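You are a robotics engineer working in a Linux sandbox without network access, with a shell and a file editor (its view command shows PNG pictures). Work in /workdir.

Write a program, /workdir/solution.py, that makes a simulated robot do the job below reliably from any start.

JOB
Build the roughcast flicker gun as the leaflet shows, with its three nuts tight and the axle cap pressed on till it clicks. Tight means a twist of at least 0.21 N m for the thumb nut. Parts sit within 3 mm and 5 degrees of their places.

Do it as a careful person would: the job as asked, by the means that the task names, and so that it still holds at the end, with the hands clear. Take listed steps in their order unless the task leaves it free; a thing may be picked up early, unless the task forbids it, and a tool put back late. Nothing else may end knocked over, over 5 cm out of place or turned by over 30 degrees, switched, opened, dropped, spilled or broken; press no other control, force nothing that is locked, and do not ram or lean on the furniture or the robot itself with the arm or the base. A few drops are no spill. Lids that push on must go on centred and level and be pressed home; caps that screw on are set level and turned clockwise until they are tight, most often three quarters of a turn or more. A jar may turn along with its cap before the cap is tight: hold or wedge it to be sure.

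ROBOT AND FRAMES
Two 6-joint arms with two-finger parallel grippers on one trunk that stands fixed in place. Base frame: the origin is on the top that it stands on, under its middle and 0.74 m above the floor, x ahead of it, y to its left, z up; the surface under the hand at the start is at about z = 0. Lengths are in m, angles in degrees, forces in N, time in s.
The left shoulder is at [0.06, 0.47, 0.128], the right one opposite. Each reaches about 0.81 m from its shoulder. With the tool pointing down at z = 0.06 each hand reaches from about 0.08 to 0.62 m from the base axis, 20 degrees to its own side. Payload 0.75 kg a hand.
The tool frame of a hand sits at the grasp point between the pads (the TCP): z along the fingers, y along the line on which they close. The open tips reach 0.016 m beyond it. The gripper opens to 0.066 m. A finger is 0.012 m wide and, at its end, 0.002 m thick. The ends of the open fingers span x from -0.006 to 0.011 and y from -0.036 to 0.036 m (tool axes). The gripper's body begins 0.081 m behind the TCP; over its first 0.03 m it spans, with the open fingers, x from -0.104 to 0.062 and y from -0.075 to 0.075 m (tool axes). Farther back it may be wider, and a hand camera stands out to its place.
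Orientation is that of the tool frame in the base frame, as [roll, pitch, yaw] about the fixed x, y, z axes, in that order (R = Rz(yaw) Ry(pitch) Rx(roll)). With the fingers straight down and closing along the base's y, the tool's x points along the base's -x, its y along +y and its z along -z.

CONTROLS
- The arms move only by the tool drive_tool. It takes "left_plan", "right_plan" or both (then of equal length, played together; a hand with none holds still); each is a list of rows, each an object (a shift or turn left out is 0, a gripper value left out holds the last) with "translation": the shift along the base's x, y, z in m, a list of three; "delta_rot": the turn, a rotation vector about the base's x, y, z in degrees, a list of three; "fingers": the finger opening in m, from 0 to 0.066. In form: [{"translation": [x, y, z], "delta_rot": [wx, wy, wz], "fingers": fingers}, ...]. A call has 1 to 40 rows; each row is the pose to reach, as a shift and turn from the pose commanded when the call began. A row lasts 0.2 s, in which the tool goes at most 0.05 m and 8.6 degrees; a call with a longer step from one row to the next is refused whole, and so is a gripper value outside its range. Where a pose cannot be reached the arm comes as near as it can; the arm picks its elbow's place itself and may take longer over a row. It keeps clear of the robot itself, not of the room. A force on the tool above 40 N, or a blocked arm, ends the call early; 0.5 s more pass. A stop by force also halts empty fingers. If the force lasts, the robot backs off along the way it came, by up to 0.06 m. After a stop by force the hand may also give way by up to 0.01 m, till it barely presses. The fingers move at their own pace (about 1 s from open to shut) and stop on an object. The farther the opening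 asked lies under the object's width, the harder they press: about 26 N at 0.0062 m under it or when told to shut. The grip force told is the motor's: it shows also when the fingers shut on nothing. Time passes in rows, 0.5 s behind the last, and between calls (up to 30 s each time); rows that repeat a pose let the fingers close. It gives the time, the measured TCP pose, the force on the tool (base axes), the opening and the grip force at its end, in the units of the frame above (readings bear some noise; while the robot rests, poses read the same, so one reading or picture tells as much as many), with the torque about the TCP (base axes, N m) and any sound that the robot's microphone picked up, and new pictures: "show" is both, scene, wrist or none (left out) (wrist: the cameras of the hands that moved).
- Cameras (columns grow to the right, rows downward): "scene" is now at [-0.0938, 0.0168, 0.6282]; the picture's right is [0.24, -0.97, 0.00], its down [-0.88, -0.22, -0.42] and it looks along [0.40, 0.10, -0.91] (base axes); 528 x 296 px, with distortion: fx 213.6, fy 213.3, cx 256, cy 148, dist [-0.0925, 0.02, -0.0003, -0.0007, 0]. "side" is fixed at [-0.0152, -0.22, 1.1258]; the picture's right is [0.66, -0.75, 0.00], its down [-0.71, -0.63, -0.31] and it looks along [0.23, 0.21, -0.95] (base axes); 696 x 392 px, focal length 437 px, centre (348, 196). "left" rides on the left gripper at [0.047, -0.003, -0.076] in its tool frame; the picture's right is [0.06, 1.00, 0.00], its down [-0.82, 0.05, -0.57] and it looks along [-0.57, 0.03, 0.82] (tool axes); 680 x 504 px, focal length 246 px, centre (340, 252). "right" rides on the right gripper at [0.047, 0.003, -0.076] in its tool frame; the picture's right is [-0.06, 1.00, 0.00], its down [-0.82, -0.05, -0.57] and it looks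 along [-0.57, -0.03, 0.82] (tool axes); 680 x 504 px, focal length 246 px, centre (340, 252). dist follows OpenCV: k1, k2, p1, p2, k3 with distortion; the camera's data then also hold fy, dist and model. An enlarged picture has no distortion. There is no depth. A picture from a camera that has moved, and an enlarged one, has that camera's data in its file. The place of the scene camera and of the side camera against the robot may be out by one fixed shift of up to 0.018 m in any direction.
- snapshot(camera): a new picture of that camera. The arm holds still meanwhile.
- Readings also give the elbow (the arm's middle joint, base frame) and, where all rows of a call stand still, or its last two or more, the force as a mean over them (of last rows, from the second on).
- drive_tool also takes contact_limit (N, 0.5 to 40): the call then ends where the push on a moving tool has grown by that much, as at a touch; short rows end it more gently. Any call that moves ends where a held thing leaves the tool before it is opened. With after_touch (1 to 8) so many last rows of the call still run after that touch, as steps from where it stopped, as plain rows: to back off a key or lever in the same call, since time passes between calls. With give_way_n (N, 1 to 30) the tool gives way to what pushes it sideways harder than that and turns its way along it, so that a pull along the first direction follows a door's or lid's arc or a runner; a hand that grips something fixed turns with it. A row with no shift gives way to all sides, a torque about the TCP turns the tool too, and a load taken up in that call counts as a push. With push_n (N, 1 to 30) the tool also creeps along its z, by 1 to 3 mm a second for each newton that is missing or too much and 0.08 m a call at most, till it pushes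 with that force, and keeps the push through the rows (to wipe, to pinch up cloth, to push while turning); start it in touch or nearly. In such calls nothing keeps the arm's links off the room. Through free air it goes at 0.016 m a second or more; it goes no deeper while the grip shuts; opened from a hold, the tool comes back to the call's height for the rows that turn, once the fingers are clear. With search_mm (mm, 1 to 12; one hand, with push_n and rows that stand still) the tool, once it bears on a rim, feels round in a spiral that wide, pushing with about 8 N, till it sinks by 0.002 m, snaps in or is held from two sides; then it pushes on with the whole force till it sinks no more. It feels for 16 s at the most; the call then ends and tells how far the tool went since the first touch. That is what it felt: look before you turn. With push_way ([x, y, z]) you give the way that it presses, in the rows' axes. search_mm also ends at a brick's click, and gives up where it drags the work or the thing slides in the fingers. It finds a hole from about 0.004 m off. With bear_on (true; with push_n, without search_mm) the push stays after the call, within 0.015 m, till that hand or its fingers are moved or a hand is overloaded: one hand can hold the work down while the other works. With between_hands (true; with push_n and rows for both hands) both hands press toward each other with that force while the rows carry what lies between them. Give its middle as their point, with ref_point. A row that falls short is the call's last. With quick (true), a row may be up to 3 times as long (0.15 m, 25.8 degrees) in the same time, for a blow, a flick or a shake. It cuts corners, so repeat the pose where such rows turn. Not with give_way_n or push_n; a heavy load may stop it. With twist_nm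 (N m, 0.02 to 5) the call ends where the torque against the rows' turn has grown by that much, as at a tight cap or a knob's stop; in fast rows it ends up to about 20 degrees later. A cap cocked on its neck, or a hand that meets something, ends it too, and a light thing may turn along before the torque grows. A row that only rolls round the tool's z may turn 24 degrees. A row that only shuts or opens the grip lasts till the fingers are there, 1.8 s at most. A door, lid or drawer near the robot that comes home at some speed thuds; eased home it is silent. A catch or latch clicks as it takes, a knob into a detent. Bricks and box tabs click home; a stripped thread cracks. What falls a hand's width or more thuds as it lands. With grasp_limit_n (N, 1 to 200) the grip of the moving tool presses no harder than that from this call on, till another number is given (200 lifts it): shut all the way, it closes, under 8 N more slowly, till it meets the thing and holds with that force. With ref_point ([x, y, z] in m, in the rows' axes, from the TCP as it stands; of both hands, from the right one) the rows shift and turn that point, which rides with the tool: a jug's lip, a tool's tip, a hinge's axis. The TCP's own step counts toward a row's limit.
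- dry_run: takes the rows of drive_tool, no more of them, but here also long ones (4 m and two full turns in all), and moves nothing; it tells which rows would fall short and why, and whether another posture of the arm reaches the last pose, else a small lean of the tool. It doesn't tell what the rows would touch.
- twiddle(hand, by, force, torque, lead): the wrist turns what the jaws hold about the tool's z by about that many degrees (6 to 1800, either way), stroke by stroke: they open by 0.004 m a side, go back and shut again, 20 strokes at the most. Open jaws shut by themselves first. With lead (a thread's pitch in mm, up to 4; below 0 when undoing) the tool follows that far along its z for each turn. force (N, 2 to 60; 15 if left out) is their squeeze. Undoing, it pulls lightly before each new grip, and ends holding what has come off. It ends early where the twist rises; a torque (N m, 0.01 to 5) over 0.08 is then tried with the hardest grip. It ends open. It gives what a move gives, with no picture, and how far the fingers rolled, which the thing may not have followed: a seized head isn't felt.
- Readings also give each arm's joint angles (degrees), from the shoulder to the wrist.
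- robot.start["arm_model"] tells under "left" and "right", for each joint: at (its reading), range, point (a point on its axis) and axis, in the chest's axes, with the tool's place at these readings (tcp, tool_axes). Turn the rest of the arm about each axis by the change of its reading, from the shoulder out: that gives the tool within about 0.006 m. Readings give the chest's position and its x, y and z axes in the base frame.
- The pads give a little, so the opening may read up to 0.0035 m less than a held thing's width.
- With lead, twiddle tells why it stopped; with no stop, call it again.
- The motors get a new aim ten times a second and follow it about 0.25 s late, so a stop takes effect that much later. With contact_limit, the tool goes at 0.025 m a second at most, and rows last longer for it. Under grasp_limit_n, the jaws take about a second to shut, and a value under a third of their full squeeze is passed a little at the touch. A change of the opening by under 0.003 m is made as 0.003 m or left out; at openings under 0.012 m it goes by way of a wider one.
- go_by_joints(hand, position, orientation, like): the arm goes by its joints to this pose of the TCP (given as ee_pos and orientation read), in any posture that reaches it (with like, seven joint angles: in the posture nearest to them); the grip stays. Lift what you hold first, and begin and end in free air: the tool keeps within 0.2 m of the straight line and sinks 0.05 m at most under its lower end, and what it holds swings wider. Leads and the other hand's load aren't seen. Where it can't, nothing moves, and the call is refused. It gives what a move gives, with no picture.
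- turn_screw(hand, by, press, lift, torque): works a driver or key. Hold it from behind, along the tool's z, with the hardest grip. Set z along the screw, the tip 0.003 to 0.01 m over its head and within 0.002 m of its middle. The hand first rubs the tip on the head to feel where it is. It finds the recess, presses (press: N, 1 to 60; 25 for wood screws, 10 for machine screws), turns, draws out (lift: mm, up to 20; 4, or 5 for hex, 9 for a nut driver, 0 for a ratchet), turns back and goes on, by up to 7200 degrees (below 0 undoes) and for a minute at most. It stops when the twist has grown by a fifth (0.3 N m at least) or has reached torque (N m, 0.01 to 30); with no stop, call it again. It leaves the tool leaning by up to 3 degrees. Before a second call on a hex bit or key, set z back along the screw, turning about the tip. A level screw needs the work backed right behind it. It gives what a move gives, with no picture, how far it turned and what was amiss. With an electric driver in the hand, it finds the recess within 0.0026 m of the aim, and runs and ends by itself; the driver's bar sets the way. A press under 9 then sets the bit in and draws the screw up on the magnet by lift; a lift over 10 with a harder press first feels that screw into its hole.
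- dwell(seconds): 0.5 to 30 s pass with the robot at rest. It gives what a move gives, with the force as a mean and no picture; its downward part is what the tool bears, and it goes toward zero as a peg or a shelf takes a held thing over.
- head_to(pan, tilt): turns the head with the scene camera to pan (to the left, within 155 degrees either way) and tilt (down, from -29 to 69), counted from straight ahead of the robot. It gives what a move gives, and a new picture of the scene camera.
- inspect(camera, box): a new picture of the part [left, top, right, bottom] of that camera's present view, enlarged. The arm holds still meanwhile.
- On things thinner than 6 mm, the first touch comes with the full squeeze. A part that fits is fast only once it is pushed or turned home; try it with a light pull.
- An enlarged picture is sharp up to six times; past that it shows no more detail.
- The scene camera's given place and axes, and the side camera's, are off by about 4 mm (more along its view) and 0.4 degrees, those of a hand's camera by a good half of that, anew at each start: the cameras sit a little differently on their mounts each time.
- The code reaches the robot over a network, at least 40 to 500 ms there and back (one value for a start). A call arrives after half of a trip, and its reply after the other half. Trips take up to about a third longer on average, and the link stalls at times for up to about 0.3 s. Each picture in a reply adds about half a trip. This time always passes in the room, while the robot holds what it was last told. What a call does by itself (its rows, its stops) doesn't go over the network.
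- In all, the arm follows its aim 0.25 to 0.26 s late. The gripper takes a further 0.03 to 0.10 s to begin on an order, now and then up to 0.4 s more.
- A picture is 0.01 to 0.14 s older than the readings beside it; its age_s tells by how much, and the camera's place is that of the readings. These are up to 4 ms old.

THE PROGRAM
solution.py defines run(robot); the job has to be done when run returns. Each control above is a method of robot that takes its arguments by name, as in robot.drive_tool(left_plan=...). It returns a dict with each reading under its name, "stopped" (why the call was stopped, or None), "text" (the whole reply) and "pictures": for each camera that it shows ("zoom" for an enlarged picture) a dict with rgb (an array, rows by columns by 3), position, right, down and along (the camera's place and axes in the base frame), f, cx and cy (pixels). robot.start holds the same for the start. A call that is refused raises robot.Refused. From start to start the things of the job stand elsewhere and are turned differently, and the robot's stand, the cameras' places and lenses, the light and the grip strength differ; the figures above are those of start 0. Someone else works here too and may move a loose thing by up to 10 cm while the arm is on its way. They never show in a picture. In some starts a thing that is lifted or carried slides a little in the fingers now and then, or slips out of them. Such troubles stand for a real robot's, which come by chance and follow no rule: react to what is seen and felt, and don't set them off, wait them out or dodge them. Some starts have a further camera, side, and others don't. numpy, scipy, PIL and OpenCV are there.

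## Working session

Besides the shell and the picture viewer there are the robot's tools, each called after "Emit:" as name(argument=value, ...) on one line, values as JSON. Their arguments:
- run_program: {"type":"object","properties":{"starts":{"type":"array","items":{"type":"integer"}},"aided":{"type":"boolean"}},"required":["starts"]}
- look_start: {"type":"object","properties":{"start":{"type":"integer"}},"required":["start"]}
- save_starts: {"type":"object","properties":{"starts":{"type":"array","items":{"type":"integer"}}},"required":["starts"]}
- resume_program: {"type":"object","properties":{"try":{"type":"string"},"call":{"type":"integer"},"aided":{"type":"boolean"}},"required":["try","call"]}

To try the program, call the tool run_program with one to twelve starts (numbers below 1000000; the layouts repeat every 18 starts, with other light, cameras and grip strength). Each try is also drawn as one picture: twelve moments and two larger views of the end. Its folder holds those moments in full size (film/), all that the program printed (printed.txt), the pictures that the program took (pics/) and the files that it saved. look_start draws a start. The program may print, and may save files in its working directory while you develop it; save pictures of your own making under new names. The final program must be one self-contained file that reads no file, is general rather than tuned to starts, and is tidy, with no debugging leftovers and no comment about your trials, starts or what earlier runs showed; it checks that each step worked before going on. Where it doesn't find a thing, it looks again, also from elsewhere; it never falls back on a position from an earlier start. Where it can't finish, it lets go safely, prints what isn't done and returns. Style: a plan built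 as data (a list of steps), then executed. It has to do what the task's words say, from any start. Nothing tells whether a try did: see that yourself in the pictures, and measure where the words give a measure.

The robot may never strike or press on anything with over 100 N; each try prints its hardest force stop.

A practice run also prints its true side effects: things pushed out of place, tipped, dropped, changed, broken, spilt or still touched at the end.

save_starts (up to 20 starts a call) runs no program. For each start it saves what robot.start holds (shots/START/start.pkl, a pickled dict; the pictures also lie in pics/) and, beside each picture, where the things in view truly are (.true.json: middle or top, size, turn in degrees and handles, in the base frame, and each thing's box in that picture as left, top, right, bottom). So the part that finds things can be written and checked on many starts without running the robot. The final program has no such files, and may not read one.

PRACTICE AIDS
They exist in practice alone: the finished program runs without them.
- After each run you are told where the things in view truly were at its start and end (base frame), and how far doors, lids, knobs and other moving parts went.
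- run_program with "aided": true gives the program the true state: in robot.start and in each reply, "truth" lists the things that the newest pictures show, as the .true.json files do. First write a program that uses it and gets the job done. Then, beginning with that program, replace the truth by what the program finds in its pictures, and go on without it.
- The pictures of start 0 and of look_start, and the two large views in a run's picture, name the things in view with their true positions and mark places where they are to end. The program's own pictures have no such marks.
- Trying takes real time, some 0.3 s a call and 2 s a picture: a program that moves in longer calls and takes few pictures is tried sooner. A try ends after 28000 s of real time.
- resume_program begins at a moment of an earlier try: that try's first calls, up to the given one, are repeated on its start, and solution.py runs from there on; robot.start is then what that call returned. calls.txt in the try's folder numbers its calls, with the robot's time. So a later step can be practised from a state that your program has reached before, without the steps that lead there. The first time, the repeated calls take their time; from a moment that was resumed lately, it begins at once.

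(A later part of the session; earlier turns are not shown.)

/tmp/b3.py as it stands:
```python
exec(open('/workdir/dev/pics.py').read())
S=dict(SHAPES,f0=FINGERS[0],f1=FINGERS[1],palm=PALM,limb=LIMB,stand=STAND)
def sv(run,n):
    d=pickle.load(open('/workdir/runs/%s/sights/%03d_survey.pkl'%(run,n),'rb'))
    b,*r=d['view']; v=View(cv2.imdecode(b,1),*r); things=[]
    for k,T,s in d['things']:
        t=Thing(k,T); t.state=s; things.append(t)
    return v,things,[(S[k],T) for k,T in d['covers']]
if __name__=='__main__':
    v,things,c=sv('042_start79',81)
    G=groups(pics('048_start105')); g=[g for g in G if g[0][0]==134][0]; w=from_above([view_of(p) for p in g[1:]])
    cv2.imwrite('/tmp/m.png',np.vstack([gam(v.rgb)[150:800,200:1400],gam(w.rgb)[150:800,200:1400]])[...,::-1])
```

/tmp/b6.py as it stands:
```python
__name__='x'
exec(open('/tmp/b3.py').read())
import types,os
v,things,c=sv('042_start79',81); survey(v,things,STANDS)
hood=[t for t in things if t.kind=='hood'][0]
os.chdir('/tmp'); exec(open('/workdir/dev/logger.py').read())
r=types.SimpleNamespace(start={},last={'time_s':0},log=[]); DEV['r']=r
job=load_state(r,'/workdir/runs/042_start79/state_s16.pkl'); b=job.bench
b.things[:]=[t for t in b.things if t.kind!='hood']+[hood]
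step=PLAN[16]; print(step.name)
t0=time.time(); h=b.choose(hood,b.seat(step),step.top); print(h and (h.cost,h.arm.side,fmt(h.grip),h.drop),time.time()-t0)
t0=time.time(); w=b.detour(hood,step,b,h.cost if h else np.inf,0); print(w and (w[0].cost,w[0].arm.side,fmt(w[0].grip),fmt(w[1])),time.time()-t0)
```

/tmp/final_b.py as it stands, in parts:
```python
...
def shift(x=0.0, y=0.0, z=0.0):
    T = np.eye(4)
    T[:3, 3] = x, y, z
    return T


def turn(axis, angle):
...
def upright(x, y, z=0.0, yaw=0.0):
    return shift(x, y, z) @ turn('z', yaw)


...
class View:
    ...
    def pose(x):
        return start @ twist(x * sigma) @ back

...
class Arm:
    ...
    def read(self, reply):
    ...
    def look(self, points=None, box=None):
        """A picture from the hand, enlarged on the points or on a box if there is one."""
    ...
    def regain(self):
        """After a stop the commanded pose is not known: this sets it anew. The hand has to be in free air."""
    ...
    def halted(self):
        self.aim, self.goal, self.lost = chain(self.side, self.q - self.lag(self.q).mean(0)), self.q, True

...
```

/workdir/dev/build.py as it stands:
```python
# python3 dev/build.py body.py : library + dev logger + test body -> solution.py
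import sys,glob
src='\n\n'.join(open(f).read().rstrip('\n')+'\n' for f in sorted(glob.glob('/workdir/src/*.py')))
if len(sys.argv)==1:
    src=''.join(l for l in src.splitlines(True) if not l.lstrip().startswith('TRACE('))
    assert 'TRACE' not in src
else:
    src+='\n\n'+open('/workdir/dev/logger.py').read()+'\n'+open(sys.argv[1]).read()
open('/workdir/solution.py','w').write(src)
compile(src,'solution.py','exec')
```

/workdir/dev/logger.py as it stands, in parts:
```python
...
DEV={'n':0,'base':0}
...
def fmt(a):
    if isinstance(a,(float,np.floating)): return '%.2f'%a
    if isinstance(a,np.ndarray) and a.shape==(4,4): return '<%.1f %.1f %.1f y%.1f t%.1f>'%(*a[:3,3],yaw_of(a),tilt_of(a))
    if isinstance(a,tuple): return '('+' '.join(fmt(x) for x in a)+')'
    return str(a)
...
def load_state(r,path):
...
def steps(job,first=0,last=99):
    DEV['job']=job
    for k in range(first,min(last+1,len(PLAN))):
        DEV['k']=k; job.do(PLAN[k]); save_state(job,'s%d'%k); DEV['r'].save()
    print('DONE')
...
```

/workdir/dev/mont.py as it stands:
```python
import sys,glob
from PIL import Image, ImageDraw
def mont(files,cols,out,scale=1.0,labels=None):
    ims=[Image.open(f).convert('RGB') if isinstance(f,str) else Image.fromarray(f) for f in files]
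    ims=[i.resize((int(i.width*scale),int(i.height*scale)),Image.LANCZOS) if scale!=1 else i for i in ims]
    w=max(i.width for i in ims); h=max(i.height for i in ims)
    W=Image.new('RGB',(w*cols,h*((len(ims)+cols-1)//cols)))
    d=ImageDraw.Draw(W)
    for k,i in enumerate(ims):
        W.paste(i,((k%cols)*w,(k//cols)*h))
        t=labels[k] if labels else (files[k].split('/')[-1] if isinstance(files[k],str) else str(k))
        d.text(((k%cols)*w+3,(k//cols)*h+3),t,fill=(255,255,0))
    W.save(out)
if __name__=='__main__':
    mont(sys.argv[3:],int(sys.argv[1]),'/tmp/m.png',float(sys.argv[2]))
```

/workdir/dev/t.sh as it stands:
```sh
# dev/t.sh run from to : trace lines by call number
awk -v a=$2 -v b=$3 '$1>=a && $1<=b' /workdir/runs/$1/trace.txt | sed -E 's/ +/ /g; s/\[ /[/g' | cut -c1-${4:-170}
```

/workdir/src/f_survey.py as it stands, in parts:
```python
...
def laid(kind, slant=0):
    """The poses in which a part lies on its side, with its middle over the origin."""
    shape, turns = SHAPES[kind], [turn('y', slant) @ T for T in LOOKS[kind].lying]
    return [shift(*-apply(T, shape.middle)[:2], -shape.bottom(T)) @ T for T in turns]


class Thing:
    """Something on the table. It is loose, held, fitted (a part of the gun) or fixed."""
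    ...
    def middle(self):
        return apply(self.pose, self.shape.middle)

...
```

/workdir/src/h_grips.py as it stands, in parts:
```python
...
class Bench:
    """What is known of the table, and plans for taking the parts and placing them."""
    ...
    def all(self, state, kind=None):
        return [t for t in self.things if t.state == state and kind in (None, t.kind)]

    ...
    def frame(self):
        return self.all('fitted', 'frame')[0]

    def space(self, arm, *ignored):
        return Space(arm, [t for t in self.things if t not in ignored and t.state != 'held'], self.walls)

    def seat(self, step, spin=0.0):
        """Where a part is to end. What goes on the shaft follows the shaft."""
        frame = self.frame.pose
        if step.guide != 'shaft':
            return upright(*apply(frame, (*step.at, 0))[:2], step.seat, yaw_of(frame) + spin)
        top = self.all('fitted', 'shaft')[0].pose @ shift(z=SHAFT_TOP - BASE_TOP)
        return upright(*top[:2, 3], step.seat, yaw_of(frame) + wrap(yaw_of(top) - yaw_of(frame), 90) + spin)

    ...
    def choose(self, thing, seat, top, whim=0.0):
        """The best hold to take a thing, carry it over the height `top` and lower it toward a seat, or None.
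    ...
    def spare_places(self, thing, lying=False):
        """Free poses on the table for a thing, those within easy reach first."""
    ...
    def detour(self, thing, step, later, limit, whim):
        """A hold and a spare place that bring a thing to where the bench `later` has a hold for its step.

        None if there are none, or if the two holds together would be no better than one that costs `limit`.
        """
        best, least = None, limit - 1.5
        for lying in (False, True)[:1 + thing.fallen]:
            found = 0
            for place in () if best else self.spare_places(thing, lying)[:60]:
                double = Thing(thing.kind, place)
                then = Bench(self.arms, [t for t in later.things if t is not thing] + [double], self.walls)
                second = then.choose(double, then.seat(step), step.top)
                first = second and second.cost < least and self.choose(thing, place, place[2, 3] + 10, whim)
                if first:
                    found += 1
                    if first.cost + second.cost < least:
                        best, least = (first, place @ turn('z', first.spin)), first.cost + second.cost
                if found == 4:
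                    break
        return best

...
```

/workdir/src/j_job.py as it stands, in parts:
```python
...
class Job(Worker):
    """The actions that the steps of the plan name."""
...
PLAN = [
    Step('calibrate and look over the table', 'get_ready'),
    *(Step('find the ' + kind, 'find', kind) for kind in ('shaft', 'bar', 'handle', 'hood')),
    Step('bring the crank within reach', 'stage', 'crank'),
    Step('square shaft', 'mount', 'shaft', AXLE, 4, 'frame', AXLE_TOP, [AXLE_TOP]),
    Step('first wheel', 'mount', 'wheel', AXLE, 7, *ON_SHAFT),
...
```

```bash
cd /workdir && cat > /tmp/b9.py <<'E'
exec(open('/tmp/b6.py').read().split("t0=time")[0])
step=PLAN[16]
S=b.spare_places(hood); print(len(S),[fmt(p) for p in S[:12]])
ok=[]
for place in S[:40]:
    double=Thing('hood',place); then=Bench(b.arms,[t for t in b.things if t is not hood]+[double],b.walls)
    s=then.choose(double,then.seat(step),step.top); ok.append(s and round(s.cost,1))
print(ok)
P=b.spare_places(hood,True)
for place in P[:24]:
    double=Thing('hood',place); then=Bench(b.arms,[t for t in b.things if t is not hood]+[double],b.walls)
    t0=time.time(); R=[then.choose(double,s,10) for s in S[:12]]
    print(fmt(place),place[:2,2].round(1),[r and round(r.cost,1) for r in R],'%.1f'%(time.time()-t0),flush=True)
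E
python3 /tmp/b9.py | sed 's/np.float64//g'
```

```text
hood
289 ['<200.0 -200.0 0.0 y-92.6 t0.0>', '<200.0 -200.0 0.0 y-47.6 t0.0>', '<200.0 -200.0 0.0 y42.4 t0.0>', '<200.0 -200.0 0.0 y177.4 t0.0>', '<200.0 -200.0 0.0 y-137.6 t0.0>', '<240.0 -200.0 0.0 y-92.6 t0.0>', '<240.0 -200.0 0.0 y-47.6 t0.0>', '<240.0 -200.0 0.0 y42.4 t0.0>', '<240.0 -200.0 0.0 y-137.6 t0.0>', '<240.0 -200.0 0.0 y177.4 t0.0>', '<160.0 -200.0 0.0 y-92.6 t0.0>', '<160.0 -200.0 0.0 y-47.6 t0.0>']
[(2.2), (2.6), (2.9), (2.3), (2.2), (2.3), (2.7), (2.9), (2.1), (2.3), (2.1), (2.6), (3.0), (2.2), (2.3), (2.7), (2.7), (2.1), (2.9), (2.7), (2.6), (2.7), (2.2), (3.9), (2.7), (2.9), (2.8), (2.3), (2.1), (2.3), (2.6), (2.8), (2.9), (2.7), (2.3), (2.1), (0.9), (2.4), (2.6), (2.6)]
<192.2 -143.1 67.0 y6.8 t90.0> [-0. -1.] [None, None, None, None, None, None, None, None, None, None, None, None] 9.7
<207.7 -143.8 52.7 y-115.5 t90.0> [-0. -1.] [None, (4.4), (5.0), (4.2), (3.9), None, (4.5), (5.3), (3.9), (4.2), None, (4.3)] 5.1
<143.8 -192.3 52.7 y-25.5 t90.0> [ 1. -0.] [None, (2.1), (2.7), (1.9), (1.6), None, (2.2), (3.0), (1.6), (1.9), None, (2.1)] 4.7
<207.8 -256.9 67.0 y-173.2 t90.0> [0. 1.] [None, None, None, None, None, None, None, None, None, None, None, None] 12.3
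<192.3 -256.2 52.7 y64.5 t90.0> [0. 1.] [None, None, None, None, None, None, None, None, None, None, None, None] 11.4
<232.2 -143.1 67.0 y6.8 t90.0> [-0. -1.] [None, None, None, None, None, None, None, None, None, None, None, None] 10.6
<247.7 -143.8 52.7 y-115.5 t90.0> [-0. -1.] [None, (4.2), (4.7), (4.0), (3.6), None, (4.2), (5.1), (3.6), (3.9), None, (4.1)] 4.6
<247.8 -256.9 67.0 y-173.2 t90.0> [0. 1.] [None, (4.7), None, None, None, None, None, None, None, None, None, None] 12.4
<232.3 -256.2 52.7 y64.5 t90.0> [0. 1.] [None, None, None, None, None, None, None, None, None, None, None, None] 11.3
<183.8 -192.3 52.7 y-25.5 t90.0> [ 1. -0.] [None, (2.0), (2.6), (1.8), (1.5), None, (2.1), (2.9), (1.5), (1.8), None, (2.0)] 4.5
<103.8 -192.3 52.7 y-25.5 t90.0> [ 1. -0.] [None, (2.6), (3.2), (2.4), (2.1), None, (2.7), (3.5), (2.1), (2.4), None, (2.6)] 5.2
<114.8 -234.3 52.7 y19.5 t90.0> [0.7 0.7] [None, None, None, None, None, None, None, None, None, None, None, None] 8.4
<272.2 -143.1 67.0 y6.8 t90.0> [-0. -1.] [None, None, None, None, None, None, None, None, None, None, None, None] 11.8
<287.7 -143.8 52.7 y-115.5 t90.0> [-0. -1.] [None, (3.9), (4.5), (3.7), (3.4), None, (4.0), (4.8), (3.4), (3.7), None, (3.9)] 4.9
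<287.8 -256.9 67.0 y-173.2 t90.0> [0. 1.] [None, (3.1), None, None, None, None, None, None, None, None, None, None] 9.3
<272.3 -256.2 52.7 y64.5 t90.0> [0. 1.] [None, None, None, None, None, None, None, None, None, None, None, None] 8.5
<256.9 -192.2 67.0 y-83.2 t90.0> [-1.  0.] [(2.5), (1.9), (1.9), (3.5), (3.0), (2.4), None, (2.0), (2.9), (3.5), (2.5), None] 4.9
<296.9 -192.2 67.0 y-83.2 t90.0> [-1.  0.] [(2.6), (2.0), (2.0), (3.7), (3.1), (2.5), None, (2.1), (3.1), (3.6), (2.6), None] 5.3
<216.9 -192.2 67.0 y-83.2 t90.0> [-1.  0.] [None, None, None, None, None, None, None, None, None, None, None, None] 16.4
<223.8 -192.3 52.7 y-25.5 t90.0> [ 1. -0.] [None, None, None, None, None, None, None, None, None, None, None, None] 7.1
<194.7 -154.2 67.0 y-38.2 t90.0> [-0.7 -0.7] [(2.9), (2.8), (2.7), (4.1), (3.5), (2.9), None, (2.8), (3.4), (4.0), (3.0), (5.5)] 4.4
<152.3 -256.2 52.7 y64.5 t90.0> [0. 1.] [None, None, None, None, None, None, None, None, None, None, None, None] 10.7
<256.9 -232.2 67.0 y-83.2 t90.0> [-1.  0.] [(2.1), (1.9), (1.9), (3.3), (2.6), (2.0), None, (2.0), (2.6), (3.2), (2.2), None] 4.8
<256.2 -247.7 52.7 y154.5 t90.0> [-1.  0.] [None, None, None, None, None, None, None, None, None, None, None, None] 10.7
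```

```bash
cd /workdir && cat > /tmp/ed4.py <<'E'
def sub(f,a,b):
    s=open('/workdir/src/'+f).read(); assert s.count(a)==1,(f,a,s.count(a)); open('/workdir/src/'+f,'w').write(s.replace(a,b))
H='h_grips.py'
sub(H,'''        best, least = None, limit - 1.5
        for lying in (False, True)[:1 + thing.fallen]:
            found = 0
            for place in () if best else self.spare_places(thing, lying)[:60]:
                double = Thing(thing.kind, place)
                then = Bench(self.arms, [t for t in later.things if t is not thing] + [double], self.walls)
                second = then.choose(double, then.seat(step), step.top)
                first = second and second.cost < least and self.choose(thing, place, place[2, 3] + 10, whim)
                if first:
                    found += 1
                    if first.cost + second.cost < least:
                        best, least = (first, place @ turn('z', first.spin)), first.cost + second.cost
''','''        def onward(place):
            """What it costs to get on from a spare place, to the seat or else, for a part that lies, onto its foot."""
            double = Thing(thing.kind, place)
            then = Bench(self.arms, [t for t in later.things if t is not thing] + [double], self.walls)
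            goals = [(then.seat(step), step.top, 0)] + [(foot, 10, 3) for foot in feet[:2] if double.fallen]
            holds = ((then.choose(double, seat, top), extra) for seat, top, extra in goals)
            return next((hold.cost + extra for hold, extra in holds if hold), np.inf)

        best, least, feet = None, limit - 1.5, self.spare_places(thing)
        for places in [feet] + [self.spare_places(thing, True)] * int(thing.fallen):
            found = 0
            for place in () if best else places[:60]:
                rest = onward(place)
                first = rest < least and self.choose(thing, place, place[2, 3] + 10, whim)
                if first:
                    found += 1
                    if first.cost + rest < least:
                        best, least = (first, place @ turn('z', first.spin)), first.cost + rest
''')
E
python3 /tmp/ed4.py; python3 /tmp/b6.py; sed -n 432,440p runs/042_start79/calls.txt; sed -n 205,215p runs/042_start79/trace.txt | cut -c1-200; grep -n "go_by\|head_to" runs/048_start105/calls.txt | head; awk '{print $1,$2,$4}' runs/048_start105/calls.txt | sed -n 72,175p | awk '{if($3==p){n++}else{printf "%s x%d | %s %s ",p,n,$1,$2; n=1}; p=$3}'
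```

```text
hood
None 1.7071080207824707
(np.float64(8.172016056612994), 'right', '<-66.2 -8.4 5.2 y-75.0 t40.0>', '<256.9 -192.2 67.0 y-83.2 t90.0>') 131.34500765800476
432 797.8 s inspect
433 798.0 s inspect
434 798.2 s inspect
435 798.4 s inspect
436 798.6 s inspect
437 828.8 s inspect
438 829.1 s inspect
439 829.3 s inspect
440 829.5 s inspect
401 738s sight#75 hood <369.6 -209.3 45.1 y-85.1 t0.8> d [-6.  -2.5 -0.5 -0.4  0.7  5.5] m 0.61/0.54 seen 0.61
401 738s in hand 2.90 [-5.99 -2.5  -0.68 -0.44  0.7   5.45]
402 738s sight#76 frame <278.5 33.6 -0.0 y-92.5 t0.0> d [ 0.   0.3 -0.   0.   0.   0. ] m 0.81/0.77 seen 0.57
402 738s TROUBLE (test drop) hood 4 22
406 748s sight#77 hood <295.8 68.3 224.6 y-60.5 t28.6> d [-34.2  18.9  30.8   7.9  27.6  30.7] m 0.21/0.18 seen 0.43
406 748s TROUBLE hood the hood is not seen in the hand
411 769s sight#78 hood <183.8 -199.9 26.6 y-95.6 t21.0> d [  1.1 -16.5  -2.2 -21.1  -1.2  -3. ] m 0.25/0.09 seen 0.54
418 780s sight#79 hood <196.3 -201.0 -2.2 y-91.2 t0.7> d [ 1.2 -3.7 -2.2 -0.7 -0.2  1.3] m 0.15/0.06 seen 0.58
420 795s sight#80 frame <278.3 33.7 -0.0 y-92.5 t0.0> d [-0.1 -0.1 -0.   0.   0.   0. ] m 0.76/0.74 seen 0.57
436 795s survey#81 gone (hood <200.0 -200.0 0.0 y-92.5 t0.0>) new (cap <494.8 -265.9 0.0 y0.0 t0.0>) missing ['hood'] {}
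437 795s sight#82 frame <278.3 33.8 -0.0 y-92.5 t0.0> d [-0. -0. -0. -0.  0. -0.] m 0.76/0.73 seen 0.57
1:1 0.9 s go_by_joints
4:4 5.4 s go_by_joints
7:7 10.4 s head_to
81:81 161.9 s go_by_joints
109:109 201.0 s go_by_joints
156:156 268.9 s go_by_joints
168:168 284.7 s go_by_joints
814:814 1330.6 s go_by_joints
844:844 1363.3 s go_by_joints
 x0 | 72 145.8 drive_tool x2 | 74 151.2 snapshot x1 | 75 151.6 inspect x1 | 76 153.3 drive_tool x5 | 81 161.9 go_by_joints x1 | 82 167.2 drive_tool x1 | 83 167.5 inspect x17 | 100 184.1 drive_tool x2 | 102 190.8 snapshot x1 | 103 191.3 inspect x1 | 104 192.9 drive_tool x5 | 109 201.0 go_by_joints x1 | 110 206.6 drive_tool x1 | 111 206.9 inspect x17 | 128 219.3 drive_tool x2 | 130 223.0 snapshot x1 | 131 223.5 inspect x1 | 132 225.2 drive_tool x4 | 136 230.3 snapshot x1 | 137 230.7 inspect x2 | 139 237.2 drive_tool x1 | 140 237.4 snapshot x1 | 141 237.8 inspect x2 | 143 240.1 drive_tool x10 | 153 260.8 snapshot x1 | 154 261.3 inspect x1 | 155 268.0 drive_tool x1 | 156 268.9 go_by_joints x1 | 157 272.3 drive_tool x1 | 158 272.6 snapshot x1 | 159 273.0 inspect x1 | 160 274.7 drive_tool x4 | 164 279.9 snapshot x1 | 165 280.3 inspect x1 | 166 282.2 drive_tool x2 | 168 284.7 go_by_joints x1 | 169 287.7 drive_tool x1 | 170 287.9 
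```

```bash
cd /workdir && cat > /tmp/body.py <<'E'
def go(r):
    now=r.dwell(seconds=0.5)
    if now['time_s']>700:
        job=load_state(r,'/workdir/runs/042_start79/state_s16.pkl'); DEV['base']=436
        for arm in job.arms: arm.read(now); arm.halted(); arm.regain()
        job.bench.things[:]=[t for t in job.bench.things if t.kind!='hood']
        steps(job,16,17)
    else:
        r.start=dict(now,pictures={s:r.snapshot(camera=s)['pictures'][s] for s in ('left','right')})
        job=Job(r); steps(job,0,6)
E
python3 dev/build.py /tmp/body.py
```

```text
(no output)
```

Emit:
resume_program(try="048_start105", call=127, aided=true)

```text
start 105: the program ran to its end; ended at 407 s after 105 calls; force stops 0; side effects: none; picture: runs/052_start105/film.png
truly, at the start (base frame, m): flicker gun frame middle [0.341, 0.043, 0.085], turned -84.0 degrees; square shaft middle [0.315, 0.46, 0.092], turned -90.0 degrees; spring comb wheel middle [0.262, 0.242, 0.009], turned -91.0 degrees; nylon spacer middle [0.47, -0.399, 0.006], turned -111.0 degrees; spring comb wheel middle [0.065, 0.315, 0.009], turned 92.0 degrees; nylon spacer middle [0.148, -0.144, 0.006], turned 126.0 degrees; spring comb wheel middle [0.254, -0.14, 0.009], turned -82.0 degrees; nylon spacer middle [0.098, -0.275, 0.006], turned 105.0 degrees; spring comb wheel middle [0.316, -0.457, 0.009], turned -5.0 degrees; flicker bar middle [0.38, 0.46, 0.07], turned -90.0 degrees; wooden carrying handle middle [0.563, 0.36, 0.056], turned -178.0 degrees; curved hood middle [0.426, -0.259, 0.056], turned -97.0 degrees; upper side plate middle [0.423, 0.281, 0.013], turned -91.0 degrees; crank middle [0.485, -0.007, 0.025], turned -90.0 degrees; thumb nut middle [0.192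, 0.085, 0.007], turned -107.0 degrees; thumb nut middle [0.166, 0.218, 0.007], turned 22.0 degrees
truly, at the end (base frame, m): flicker gun frame middle [0.341, 0.043, 0.085], turned -84.0 degrees; square shaft middle [0.338, 0.037, 0.082], turned -174.0 degrees; spring comb wheel middle [0.262, 0.242, 0.009], turned -91.0 degrees; nylon spacer middle [0.47, -0.399, 0.006], turned -111.0 degrees; spring comb wheel middle [0.065, 0.315, 0.009], turned 92.0 degrees; nylon spacer middle [0.148, -0.144, 0.006], turned 126.0 degrees; spring comb wheel middle [0.254, -0.14, 0.009], turned -82.0 degrees; nylon spacer middle [0.098, -0.275, 0.006], turned 105.0 degrees; spring comb wheel middle [0.316, -0.457, 0.009], turned -5.0 degrees; flicker bar middle [0.38, 0.46, 0.07], turned -90.0 degrees; wooden carrying handle middle [0.563, 0.36, 0.056], turned -178.0 degrees; curved hood middle [0.426, -0.259, 0.056], turned -97.0 degrees; upper side plate middle [0.423, 0.281, 0.013], turned -91.0 degrees; crank middle [0.459, 0.008, 0.013], turned -72.0 degrees; thumb nut middle [0.192, 0.085, 0.007], turned -107.0 degrees; thumb nut middle [0.166, 0.218, 0.007], turned 22.0 degrees
DONE
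wall 232 cpu 162 calls 105
```

Emit:
resume_program(try="042_start79", call=436, aided=true)

```text
start 79: the program ran to its end; ended at 1069 s after 153 calls; force stops 0; side effects: none; picture: runs/053_start79/film.png
truly, at the start (base frame, m): flicker gun frame middle [0.277, 0.042, 0.085], turned -93.0 degrees; square shaft middle [0.265, 0.46, 0.092], turned -90.0 degrees; spring comb wheel middle [0.209, 0.224, 0.009], turned -86.0 degrees; nylon spacer middle [0.091, -0.14, 0.006], turned -39.0 degrees; spring comb wheel middle [0.191, 0.351, 0.009], turned -171.0 degrees; nylon spacer middle [0.277, -0.383, 0.006], turned 128.0 degrees; spring comb wheel middle [0.215, -0.14, 0.009], turned -90.0 degrees; nylon spacer middle [0.378, -0.488, 0.006], turned 69.0 degrees; spring comb wheel middle [0.176, -0.273, 0.009], turned 169.0 degrees; flicker bar middle [0.33, 0.46, 0.07], turned -90.0 degrees; wooden carrying handle middle [0.193, 0.442, 0.056], turned -49.0 degrees; curved hood middle [0.365, -0.222, 0.056], turned -91.0 degrees; upper side plate middle [0.383, 0.278, 0.013], turned -92.0 degrees; crank middle [0.438, 0.01, 0.025], turned -93.0 degrees; thumb nut middle [0.109, -0.026, 0.007], turned 151.0 degrees; thumb nut middle [0.011, -0.11, 0.007], turned 110.0 degrees
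truly, at the end (base frame, m): flicker gun frame middle [0.277, 0.042, 0.085], turned -93.0 degrees; square shaft middle [0.273, 0.037, 0.082], turned 178.0 degrees; spring comb wheel middle [0.273, 0.037, 0.016], turned -92.0 degrees; nylon spacer middle [0.273, 0.037, 0.031], turned -16.0 degrees; spring comb wheel middle [0.273, 0.037, 0.106], turned 88.0 degrees; nylon spacer middle [0.273, 0.037, 0.091], turned 178.0 degrees; spring comb wheel middle [0.273, 0.037, 0.046], turned -92.0 degrees; nylon spacer middle [0.273, 0.037, 0.061], turned 148.0 degrees; spring comb wheel middle [0.273, 0.037, 0.076], turned 178.0 degrees; flicker bar middle [0.282, -0.022, 0.06], turned -173.0 degrees; wooden carrying handle middle [0.352, 0.118, 0.06], turned 109.0 degrees; curved hood middle [0.271, 0.026, 0.06], turned -93.0 degrees; upper side plate middle [0.277, 0.042, 0.13], turned -92.0 degrees; crank middle [0.438, 0.01, 0.025], turned -93.0 degrees; thumb nut middle [0.109, -0.026, 0.007], turned 151.0 degrees; thumb nut middle [0.011, -0.11, 0.007], turned 110.0 degrees
hood: the hood is not where it was
DONE
wall 400 cpu 255 calls 153
```

```bash
cd /workdir && dev/t.sh 053_start79 0 9999 200 | head -60; echo; dev/t.sh 052_start105 0 9999 900 | head -12
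```

```text
440 802s sight#1 frame <278.5 33.7 -0.1 y-92.5 t0.0> d [-0.1 0.3 -0.1 0. 0. 0. ] m 0.77/0.75 seen 0.57
456 802s survey#2 gone new (cap <494.8 -265.9 0.0 y0.0 t0.0>) (hood <278.9 -174.5 65.5 y-138.9 t90.0>) missing [] {}
456 802s detour hood inf (right 8.17 <256.9 -192.1 67.0 y-83.1 t90.0>)
461 840s sight#3 hood <278.8 -173.9 66.6 y-138.8 t89.8> d [-0. 1.2 0.6 -0.1 0.3 -0.2] m 0.59/0.48 seen 0.94
463 845s at grip 0.80 [0.31 -0.54 -0.34]
464 847s shut 4.30 [1.15 -1.15 0.78 -0.03 0.04 0.16]
468 848s sight#4 hood <281.7 -174.3 112.3 y-133.1 t94.4> d [-2.3 -0.1 -2.1 4.6 3.3 1.4] m 0.65/0.58 seen 0.96
468 848s in hand 3.80 [-2.3 -0.28 -2.09 4.59 3.31 1.38]
472 852s sight#5 hood <255.9 -191.1 94.3 y-83.6 t90.3> d [1.4 0.1 -0.1 -0. 0.1 -0.5] m 0.67/0.56 seen 0.98
472 852s in hand 3.80 [1.39 0.09 -0.06 -0.01 0.14 -0.54]
479 861s sight#6 hood <250.7 -163.8 68.7 y-60.1 t90.8> d [-27.3 6.3 7.5 3.6 9.9 12.4] m 0.34/0.21 seen 1.01
479 861s detour hood inf (right 1.92 <200.0 -200.0 0.0 y-47.5 t0.0>)
485 896s sight#7 hood <256.0 -169.3 65.3 y-72.3 t92.3> d [-22.8 2.1 1.9 3.9 8.8 1.3] m 0.30/0.27 seen 0.81
485 896s TROUBLE hood the hood is not where it was
488 905s sight#8 frame <278.3 33.7 -0.1 y-92.5 t0.0> d [0. -0.1 -0. 0. 0. 0. ] m 0.80/0.76 seen 0.57
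504 905s survey#9 gone new (hood <251.4 -162.3 66.4 y-69.4 t90.0>) missing [] {}
504 905s detour hood inf (right 3.37 <200.0 -200.0 0.0 y-92.5 t0.0>)
509 947s sight#10 hood <252.3 -161.7 67.1 y-69.8 t89.8> d [-0.3 0.7 -1.1 -0.2 -0.1 -0.2] m 0.58/0.57 seen 0.78
511 951s at grip 0.80 [0.6 -0.82 -0.49]
512 953s shut 3.20 [0.72 -0.84 0.18 0.18 0.18 -0.02]
516 954s sight#11 hood <248.4 -172.3 113.2 y-71.3 t89.1> d [7.9 -2. 4.2 -1.3 -4. 3.5] m 0.55/0.50 seen 0.54
516 954s in hand 3.20 [7.99 -2.08 4.17 -1.28 -4.03 3.51]
520 963s sight#12 hood <204.9 -201.1 28.9 y-92.3 t1.3> d [-2.6 1.5 0.6 -1.1 1.5 -0.5] m 0.64/0.59 seen 0.87
520 963s in hand 3.20 [-2.56 1.55 0.66 -1.03 1.57 -0.55]
527 970s sight#13 hood <202.3 -201.2 -0.3 y-92.4 t0.3> d [1.1 2.4 -0.3 0.1 0.3 0.1] m 0.61/0.56 seen 0.91
527 970s == hood right 2.80 <202.3 -201.2 -0.3 y-92.4 t0.3> <1.4 -66.1 110.6 y180.0 t160.0> -360 0.00
532 982s sight#14 hood <202.5 -202.0 -1.0 y-92.2 t0.1> d [0.8 0.2 -0.7 0. -0.3 0.2] m 0.63/0.56 seen 0.72
534 986s at grip 0.80 [0.88 1.23 0.05]
535 987s shut 2.90 [2.8 0.85 1.24 -0.47 0.48 0.1 ]
539 989s sight#15 hood <200.9 -199.2 49.0 y-90.3 t1.4> d [-3.5 -3.4 -1.3 -1.8 0.1 2.3] m 0.69/0.60 seen 0.58
539 989s in hand 2.90 [-3.42 -3.36 -1.45 -1.84 0.13 2.25]
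540 989s sight#16 frame <278.3 33.8 -0.1 y-92.5 t0.1> d [-0. -0. -0. -0. 0. -0.] m 0.80/0.77 seen 0.58
544 998s sight#17 hood <277.7 32.4 189.6 y-92.4 t0.8> d [0.1 -0.4 -0.3 -0.2 0. 0.2] m 0.68/0.61 seen 0.50
544 998s in hand 2.90 [0.27 -0.43 -0.34 -0.16 0.03 0.2 ]
546 1002s above [0.08 -0.11 0.88 -0.42 -0.43 0.18]
547 1003s peck [0.88 -0.41 -7.39 -0.36 -0.3 0.02] [4.8 9.1 0.4]
548 1004s above [0.69 -0.88 3.25 -0.28 -0.01 0.11]
549 1006s peck [-1.29 -0.54 -0.84 0.12 0.77 0.18] [3.1 9.2 4.4]
550 1007s peck [-1.95 -1.18 -0.5 0.19 1.24 0.37] [3.9 7.3 3.5]
551 1010s peck [-1.79 -0.51 -1.46 0.22 0.78 0.06] [4.2 9.6 3.4]
552 1013s peck [1.5 -0.05 -7.37 -0.07 -0.01 0.01] [1.5 2.4 -2.9]
553 1019s down [0.43 -0.26 -0.12 0.03 -0.21 0.4 ] [0.3 -1.6 -1.1] stopped in row 22 (right hand): the force on the tool changed by as much as was asked; the commanded pose now lies on the row's line, 
558 1022s sight#18 hood <278.1 33.0 2.9 y-92.3 t0.5> d [0.8 -0.2 -1.1 -0.4 -0.1 0.2] m 0.66/0.62 seen 0.64
558 1022s seated hood (1.28 0.46) 1.27
558 1022s STATE s16 558
558 1022s == upper plate left 0.15 <383.5 269.6 -0.0 y-91.5 t0.0> <2.2 1.2 25.0 y0.0 t180.0> 0 0.00
564 1033s sight#19 plate <383.3 269.5 -0.6 y-91.5 t0.1> d [0.1 -0.2 -0.5 -0. 0.1 0. ] m 0.79/0.71 seen 0.85
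566 1036s at grip 0.80 [-1.41 -0.93 0.06]
567 1038s shut 34.20 [-0.51 -0.92 1.09 -0.02 0.28 0.46]
570 1040s sight#20 plate <380.5 270.7 47.0 y-91.2 t0.1> d [-0.2 -0.9 0.2 0.3 -0.2 0.3] m 0.78/0.73 seen 0.58
570 1040s in hand 34.20 [-0.17 -0.96 0.09 0.32 -0.2 0.32]
571 1040s sight#21 frame <278.2 33.7 0.0 y-92.5 t0.0> d [0.1 -0.2 0. -0. 0. 0. ] m 0.82/0.72 seen 0.47
574 1049s sight#22 plate <277.6 33.9 186.5 y-92.6 t0.5> d [-0. 0. 0.1 -0.1 0. 0. ] m 0.74/0.71 seen 0.58
574 1049s in hand 34.20 [-0.03 0.03 0.07 -0.08 0.04 0.04]
576 1052s above [-1.13 -1.47 5.94 0.01 0.11 0.11]
577 1053s peck [-0.38 -0.29 -3.45 0.11 -0.07 0.04] [4. -8.3 -2.6]
578 1055s peck [-0.8 0.19 -3.45 0.11 -0.07 0.14] [2.2 -5.1 -2.9]
580 1057s above [0.12 -0.43 9.14 0.16 -0.15 -0.2 ]
581 1059s peck [-0.01 0.97 -6.15 0.17 -0.16 -0.16] [2.8 -6.4 -1.9]
582 1060s above [-0.11 0.64 6.85 0.12 -0.07 -0.13]

74 326s survey#1 gone new (leaflet <535.8 -11.3 0.1 y-0.3 t0.0>) (frame <339.9 31.9 0.0 y-84.3 t0.0>) (plate <422.7 270.8 0.0 y-91.1 t0.0>) (hood <427.9 -254.8 -0.0 y-97.3 t0.0>) (rack <383.6 454.7 -0.0 y-90.2 t0.1>) (wheel <264.6 238.0 0.0 y-0.3 t0.0>) (wheel <315.0 -462.0 0.0 y-5.9 t0.0>) (wheel <254.2 -144.7 0.0 y6.3 t0.0>) (wheel <68.0 312.0 0.0 y1.4 t0.0>) (spacer <469.7 -405.4 -0.0 y0.0 t0.0>) (spacer <97.7 -279.1 -0.0 y-0.0 t0.0>) (spacer <148.3 -148.9 0.0 y0.0 t0.0>) (shaft <319.0 455.8 14.0 y-0.9 t0.0>) (handle <566.9 354.5 0.0 y-0.0 t0.0>) (bar <384.2 455.8 14.0 y0.0 t0.0>) (nut <168.7 214.0 0.0 y-3.6 t0.0>) (nut <202.6 -38.8 0.0 y-2.4 t0.0>) (nut <193.9 81.0 0.0 y2.0 t0.0>) (cap <114.7 -207.5 -0.0 y-0.0 t0.0>) (crank <474.5 38.8 15.1 y-76.0 t90.3>) missing [] {}
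74 326s STATE s0 74
74 326s STATE s1 74
74 326s STATE s2 74
74 326s STATE s3 74
74 326s STATE s4 74
74 326s detour crank inf None
74 326s STATE s5 74
74 326s == square shaft left 0.31 <319.0 455.8 14.0 y-0.9 t0.0> <-3.3 0.0 132.6 y0.0 t150.0> 0 0.00
78 361s sight#2 shaft <315.3 455.1 15.1 y-2.5 t0.5> d [-3.7 -0.7 1.1 -0.1 0.5 -1.7] m 0.82/0.71 seen 0.68
80 365s at grip 0.80 [-1.07 1.73 1.52]
81 366s shut 13.70 [-0.6 0.66 2.09 0.14 0.16 -0.29]
```

```bash
cd /workdir && ls runs/0{38,39,40}*/state_s5.pkl | wc -l; cat > /tmp/c1.py <<'E'
exec(open('/workdir/dev/look.py').read())
import types,os
os.chdir('/tmp'); exec(open('/workdir/dev/logger.py').read())
r=types.SimpleNamespace(start={},last={'time_s':0},log=[]); DEV['r']=r
seen={}
for f in sorted(glob.glob('/workdir/runs/04[0-6]*/state_s0.pkl')+glob.glob('/workdir/runs/039*/state_s0.pkl')):
    s=int(f.split('start')[1].split('/')[0]); seen[s%18]=f
def takeable(b,thing):
    """least cost of lifting it and setting it down where it lay"""
    h=b.choose(thing,shift(z=0)@thing.pose,thing.pose[2,3]+10)
    return h and round(h.cost,1)
if __name__=='__main__':
  rng=np.random.default_rng(0); tot=[]
  for k,f in sorted(seen.items()):
    job=load_state(r,f); b=job.bench
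    if not b.all('loose','crank'): print(k,'no crank'); continue
    c=b.all('loose','crank')[0]; m=c.middle[:2].copy(); R=[]
    for n in range(8):
        for _ in range(50):
            c.pose=upright(*(m+rng.normal(0,20,2)),0,rng.uniform(0,360))@laid('crank')[n%2]
            if b.space(b.arms[0],c).tree.query(c.points)[0].min()>3: break
        R.append(takeable(b,c))
    tot+=R; print(k,m.round(),b.frame.pose[:2,3].round(),R,flush=True)
  print(np.mean([x is not None for x in tot]))
E
python3 /tmp/c1.py | sed 's/np.float64//g'
```

```text
33
0 [442.  10.] [300.  50.] [None, None, None, None, None, None, None, None]
1 [493.  77.] [363.  34.] [None, None, None, None, None, None, None, None]
2 [477.  70.] [334.  28.] [None, None, None, None, None, None, None, None]
3 [492.  27.] [339.  19.] [None, None, None, None, None, None, None, None]
4 [486. -57.] [340.  33.] [None, None, None, None, None, None, None, None]
5 [501.  25.] [357.  39.] [None, None, None, None, None, None, None, None]
6 [498.  -1.] [334.  37.] [None, None, None, None, None, None, None, None]
7 [443.   9.] [278.  34.] [None, None, None, None, None, None, None, None]
8 [498.  60.] [356.  28.] [None, None, None, None, None, None, None, None]
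9 [492.  44.] [346. 139.] [None, None, None, None, None, None, None, None]
10 [460. 201.] [312.  31.] [None, (7.2), None, None, None, (4.9), None, (1.7)]
11 [485. 151.] [309. 133.] [None, None, None, None, None, None, None, None]
12 [475.  89.] [318. 137.] [None, None, None, None, None, None, None, None]
13 [586. 281.] [372.  36.] [None, (2.5), None, (7.3), None, None, None, None]
14 [487.  50.] [346.  28.] [None, None, None, None, None, None, None, None]
15 [488. -11.] [341.  33.] [None, (2.2), None, None, None, None, None, None]
16 [469. -56.] [333.  26.] [None, None, None, None, None, None, None, (5.9)]
17 [473.  77.] [331.  35.] [None, None, None, None, None, None, None, None]
0.04861111111111111
```

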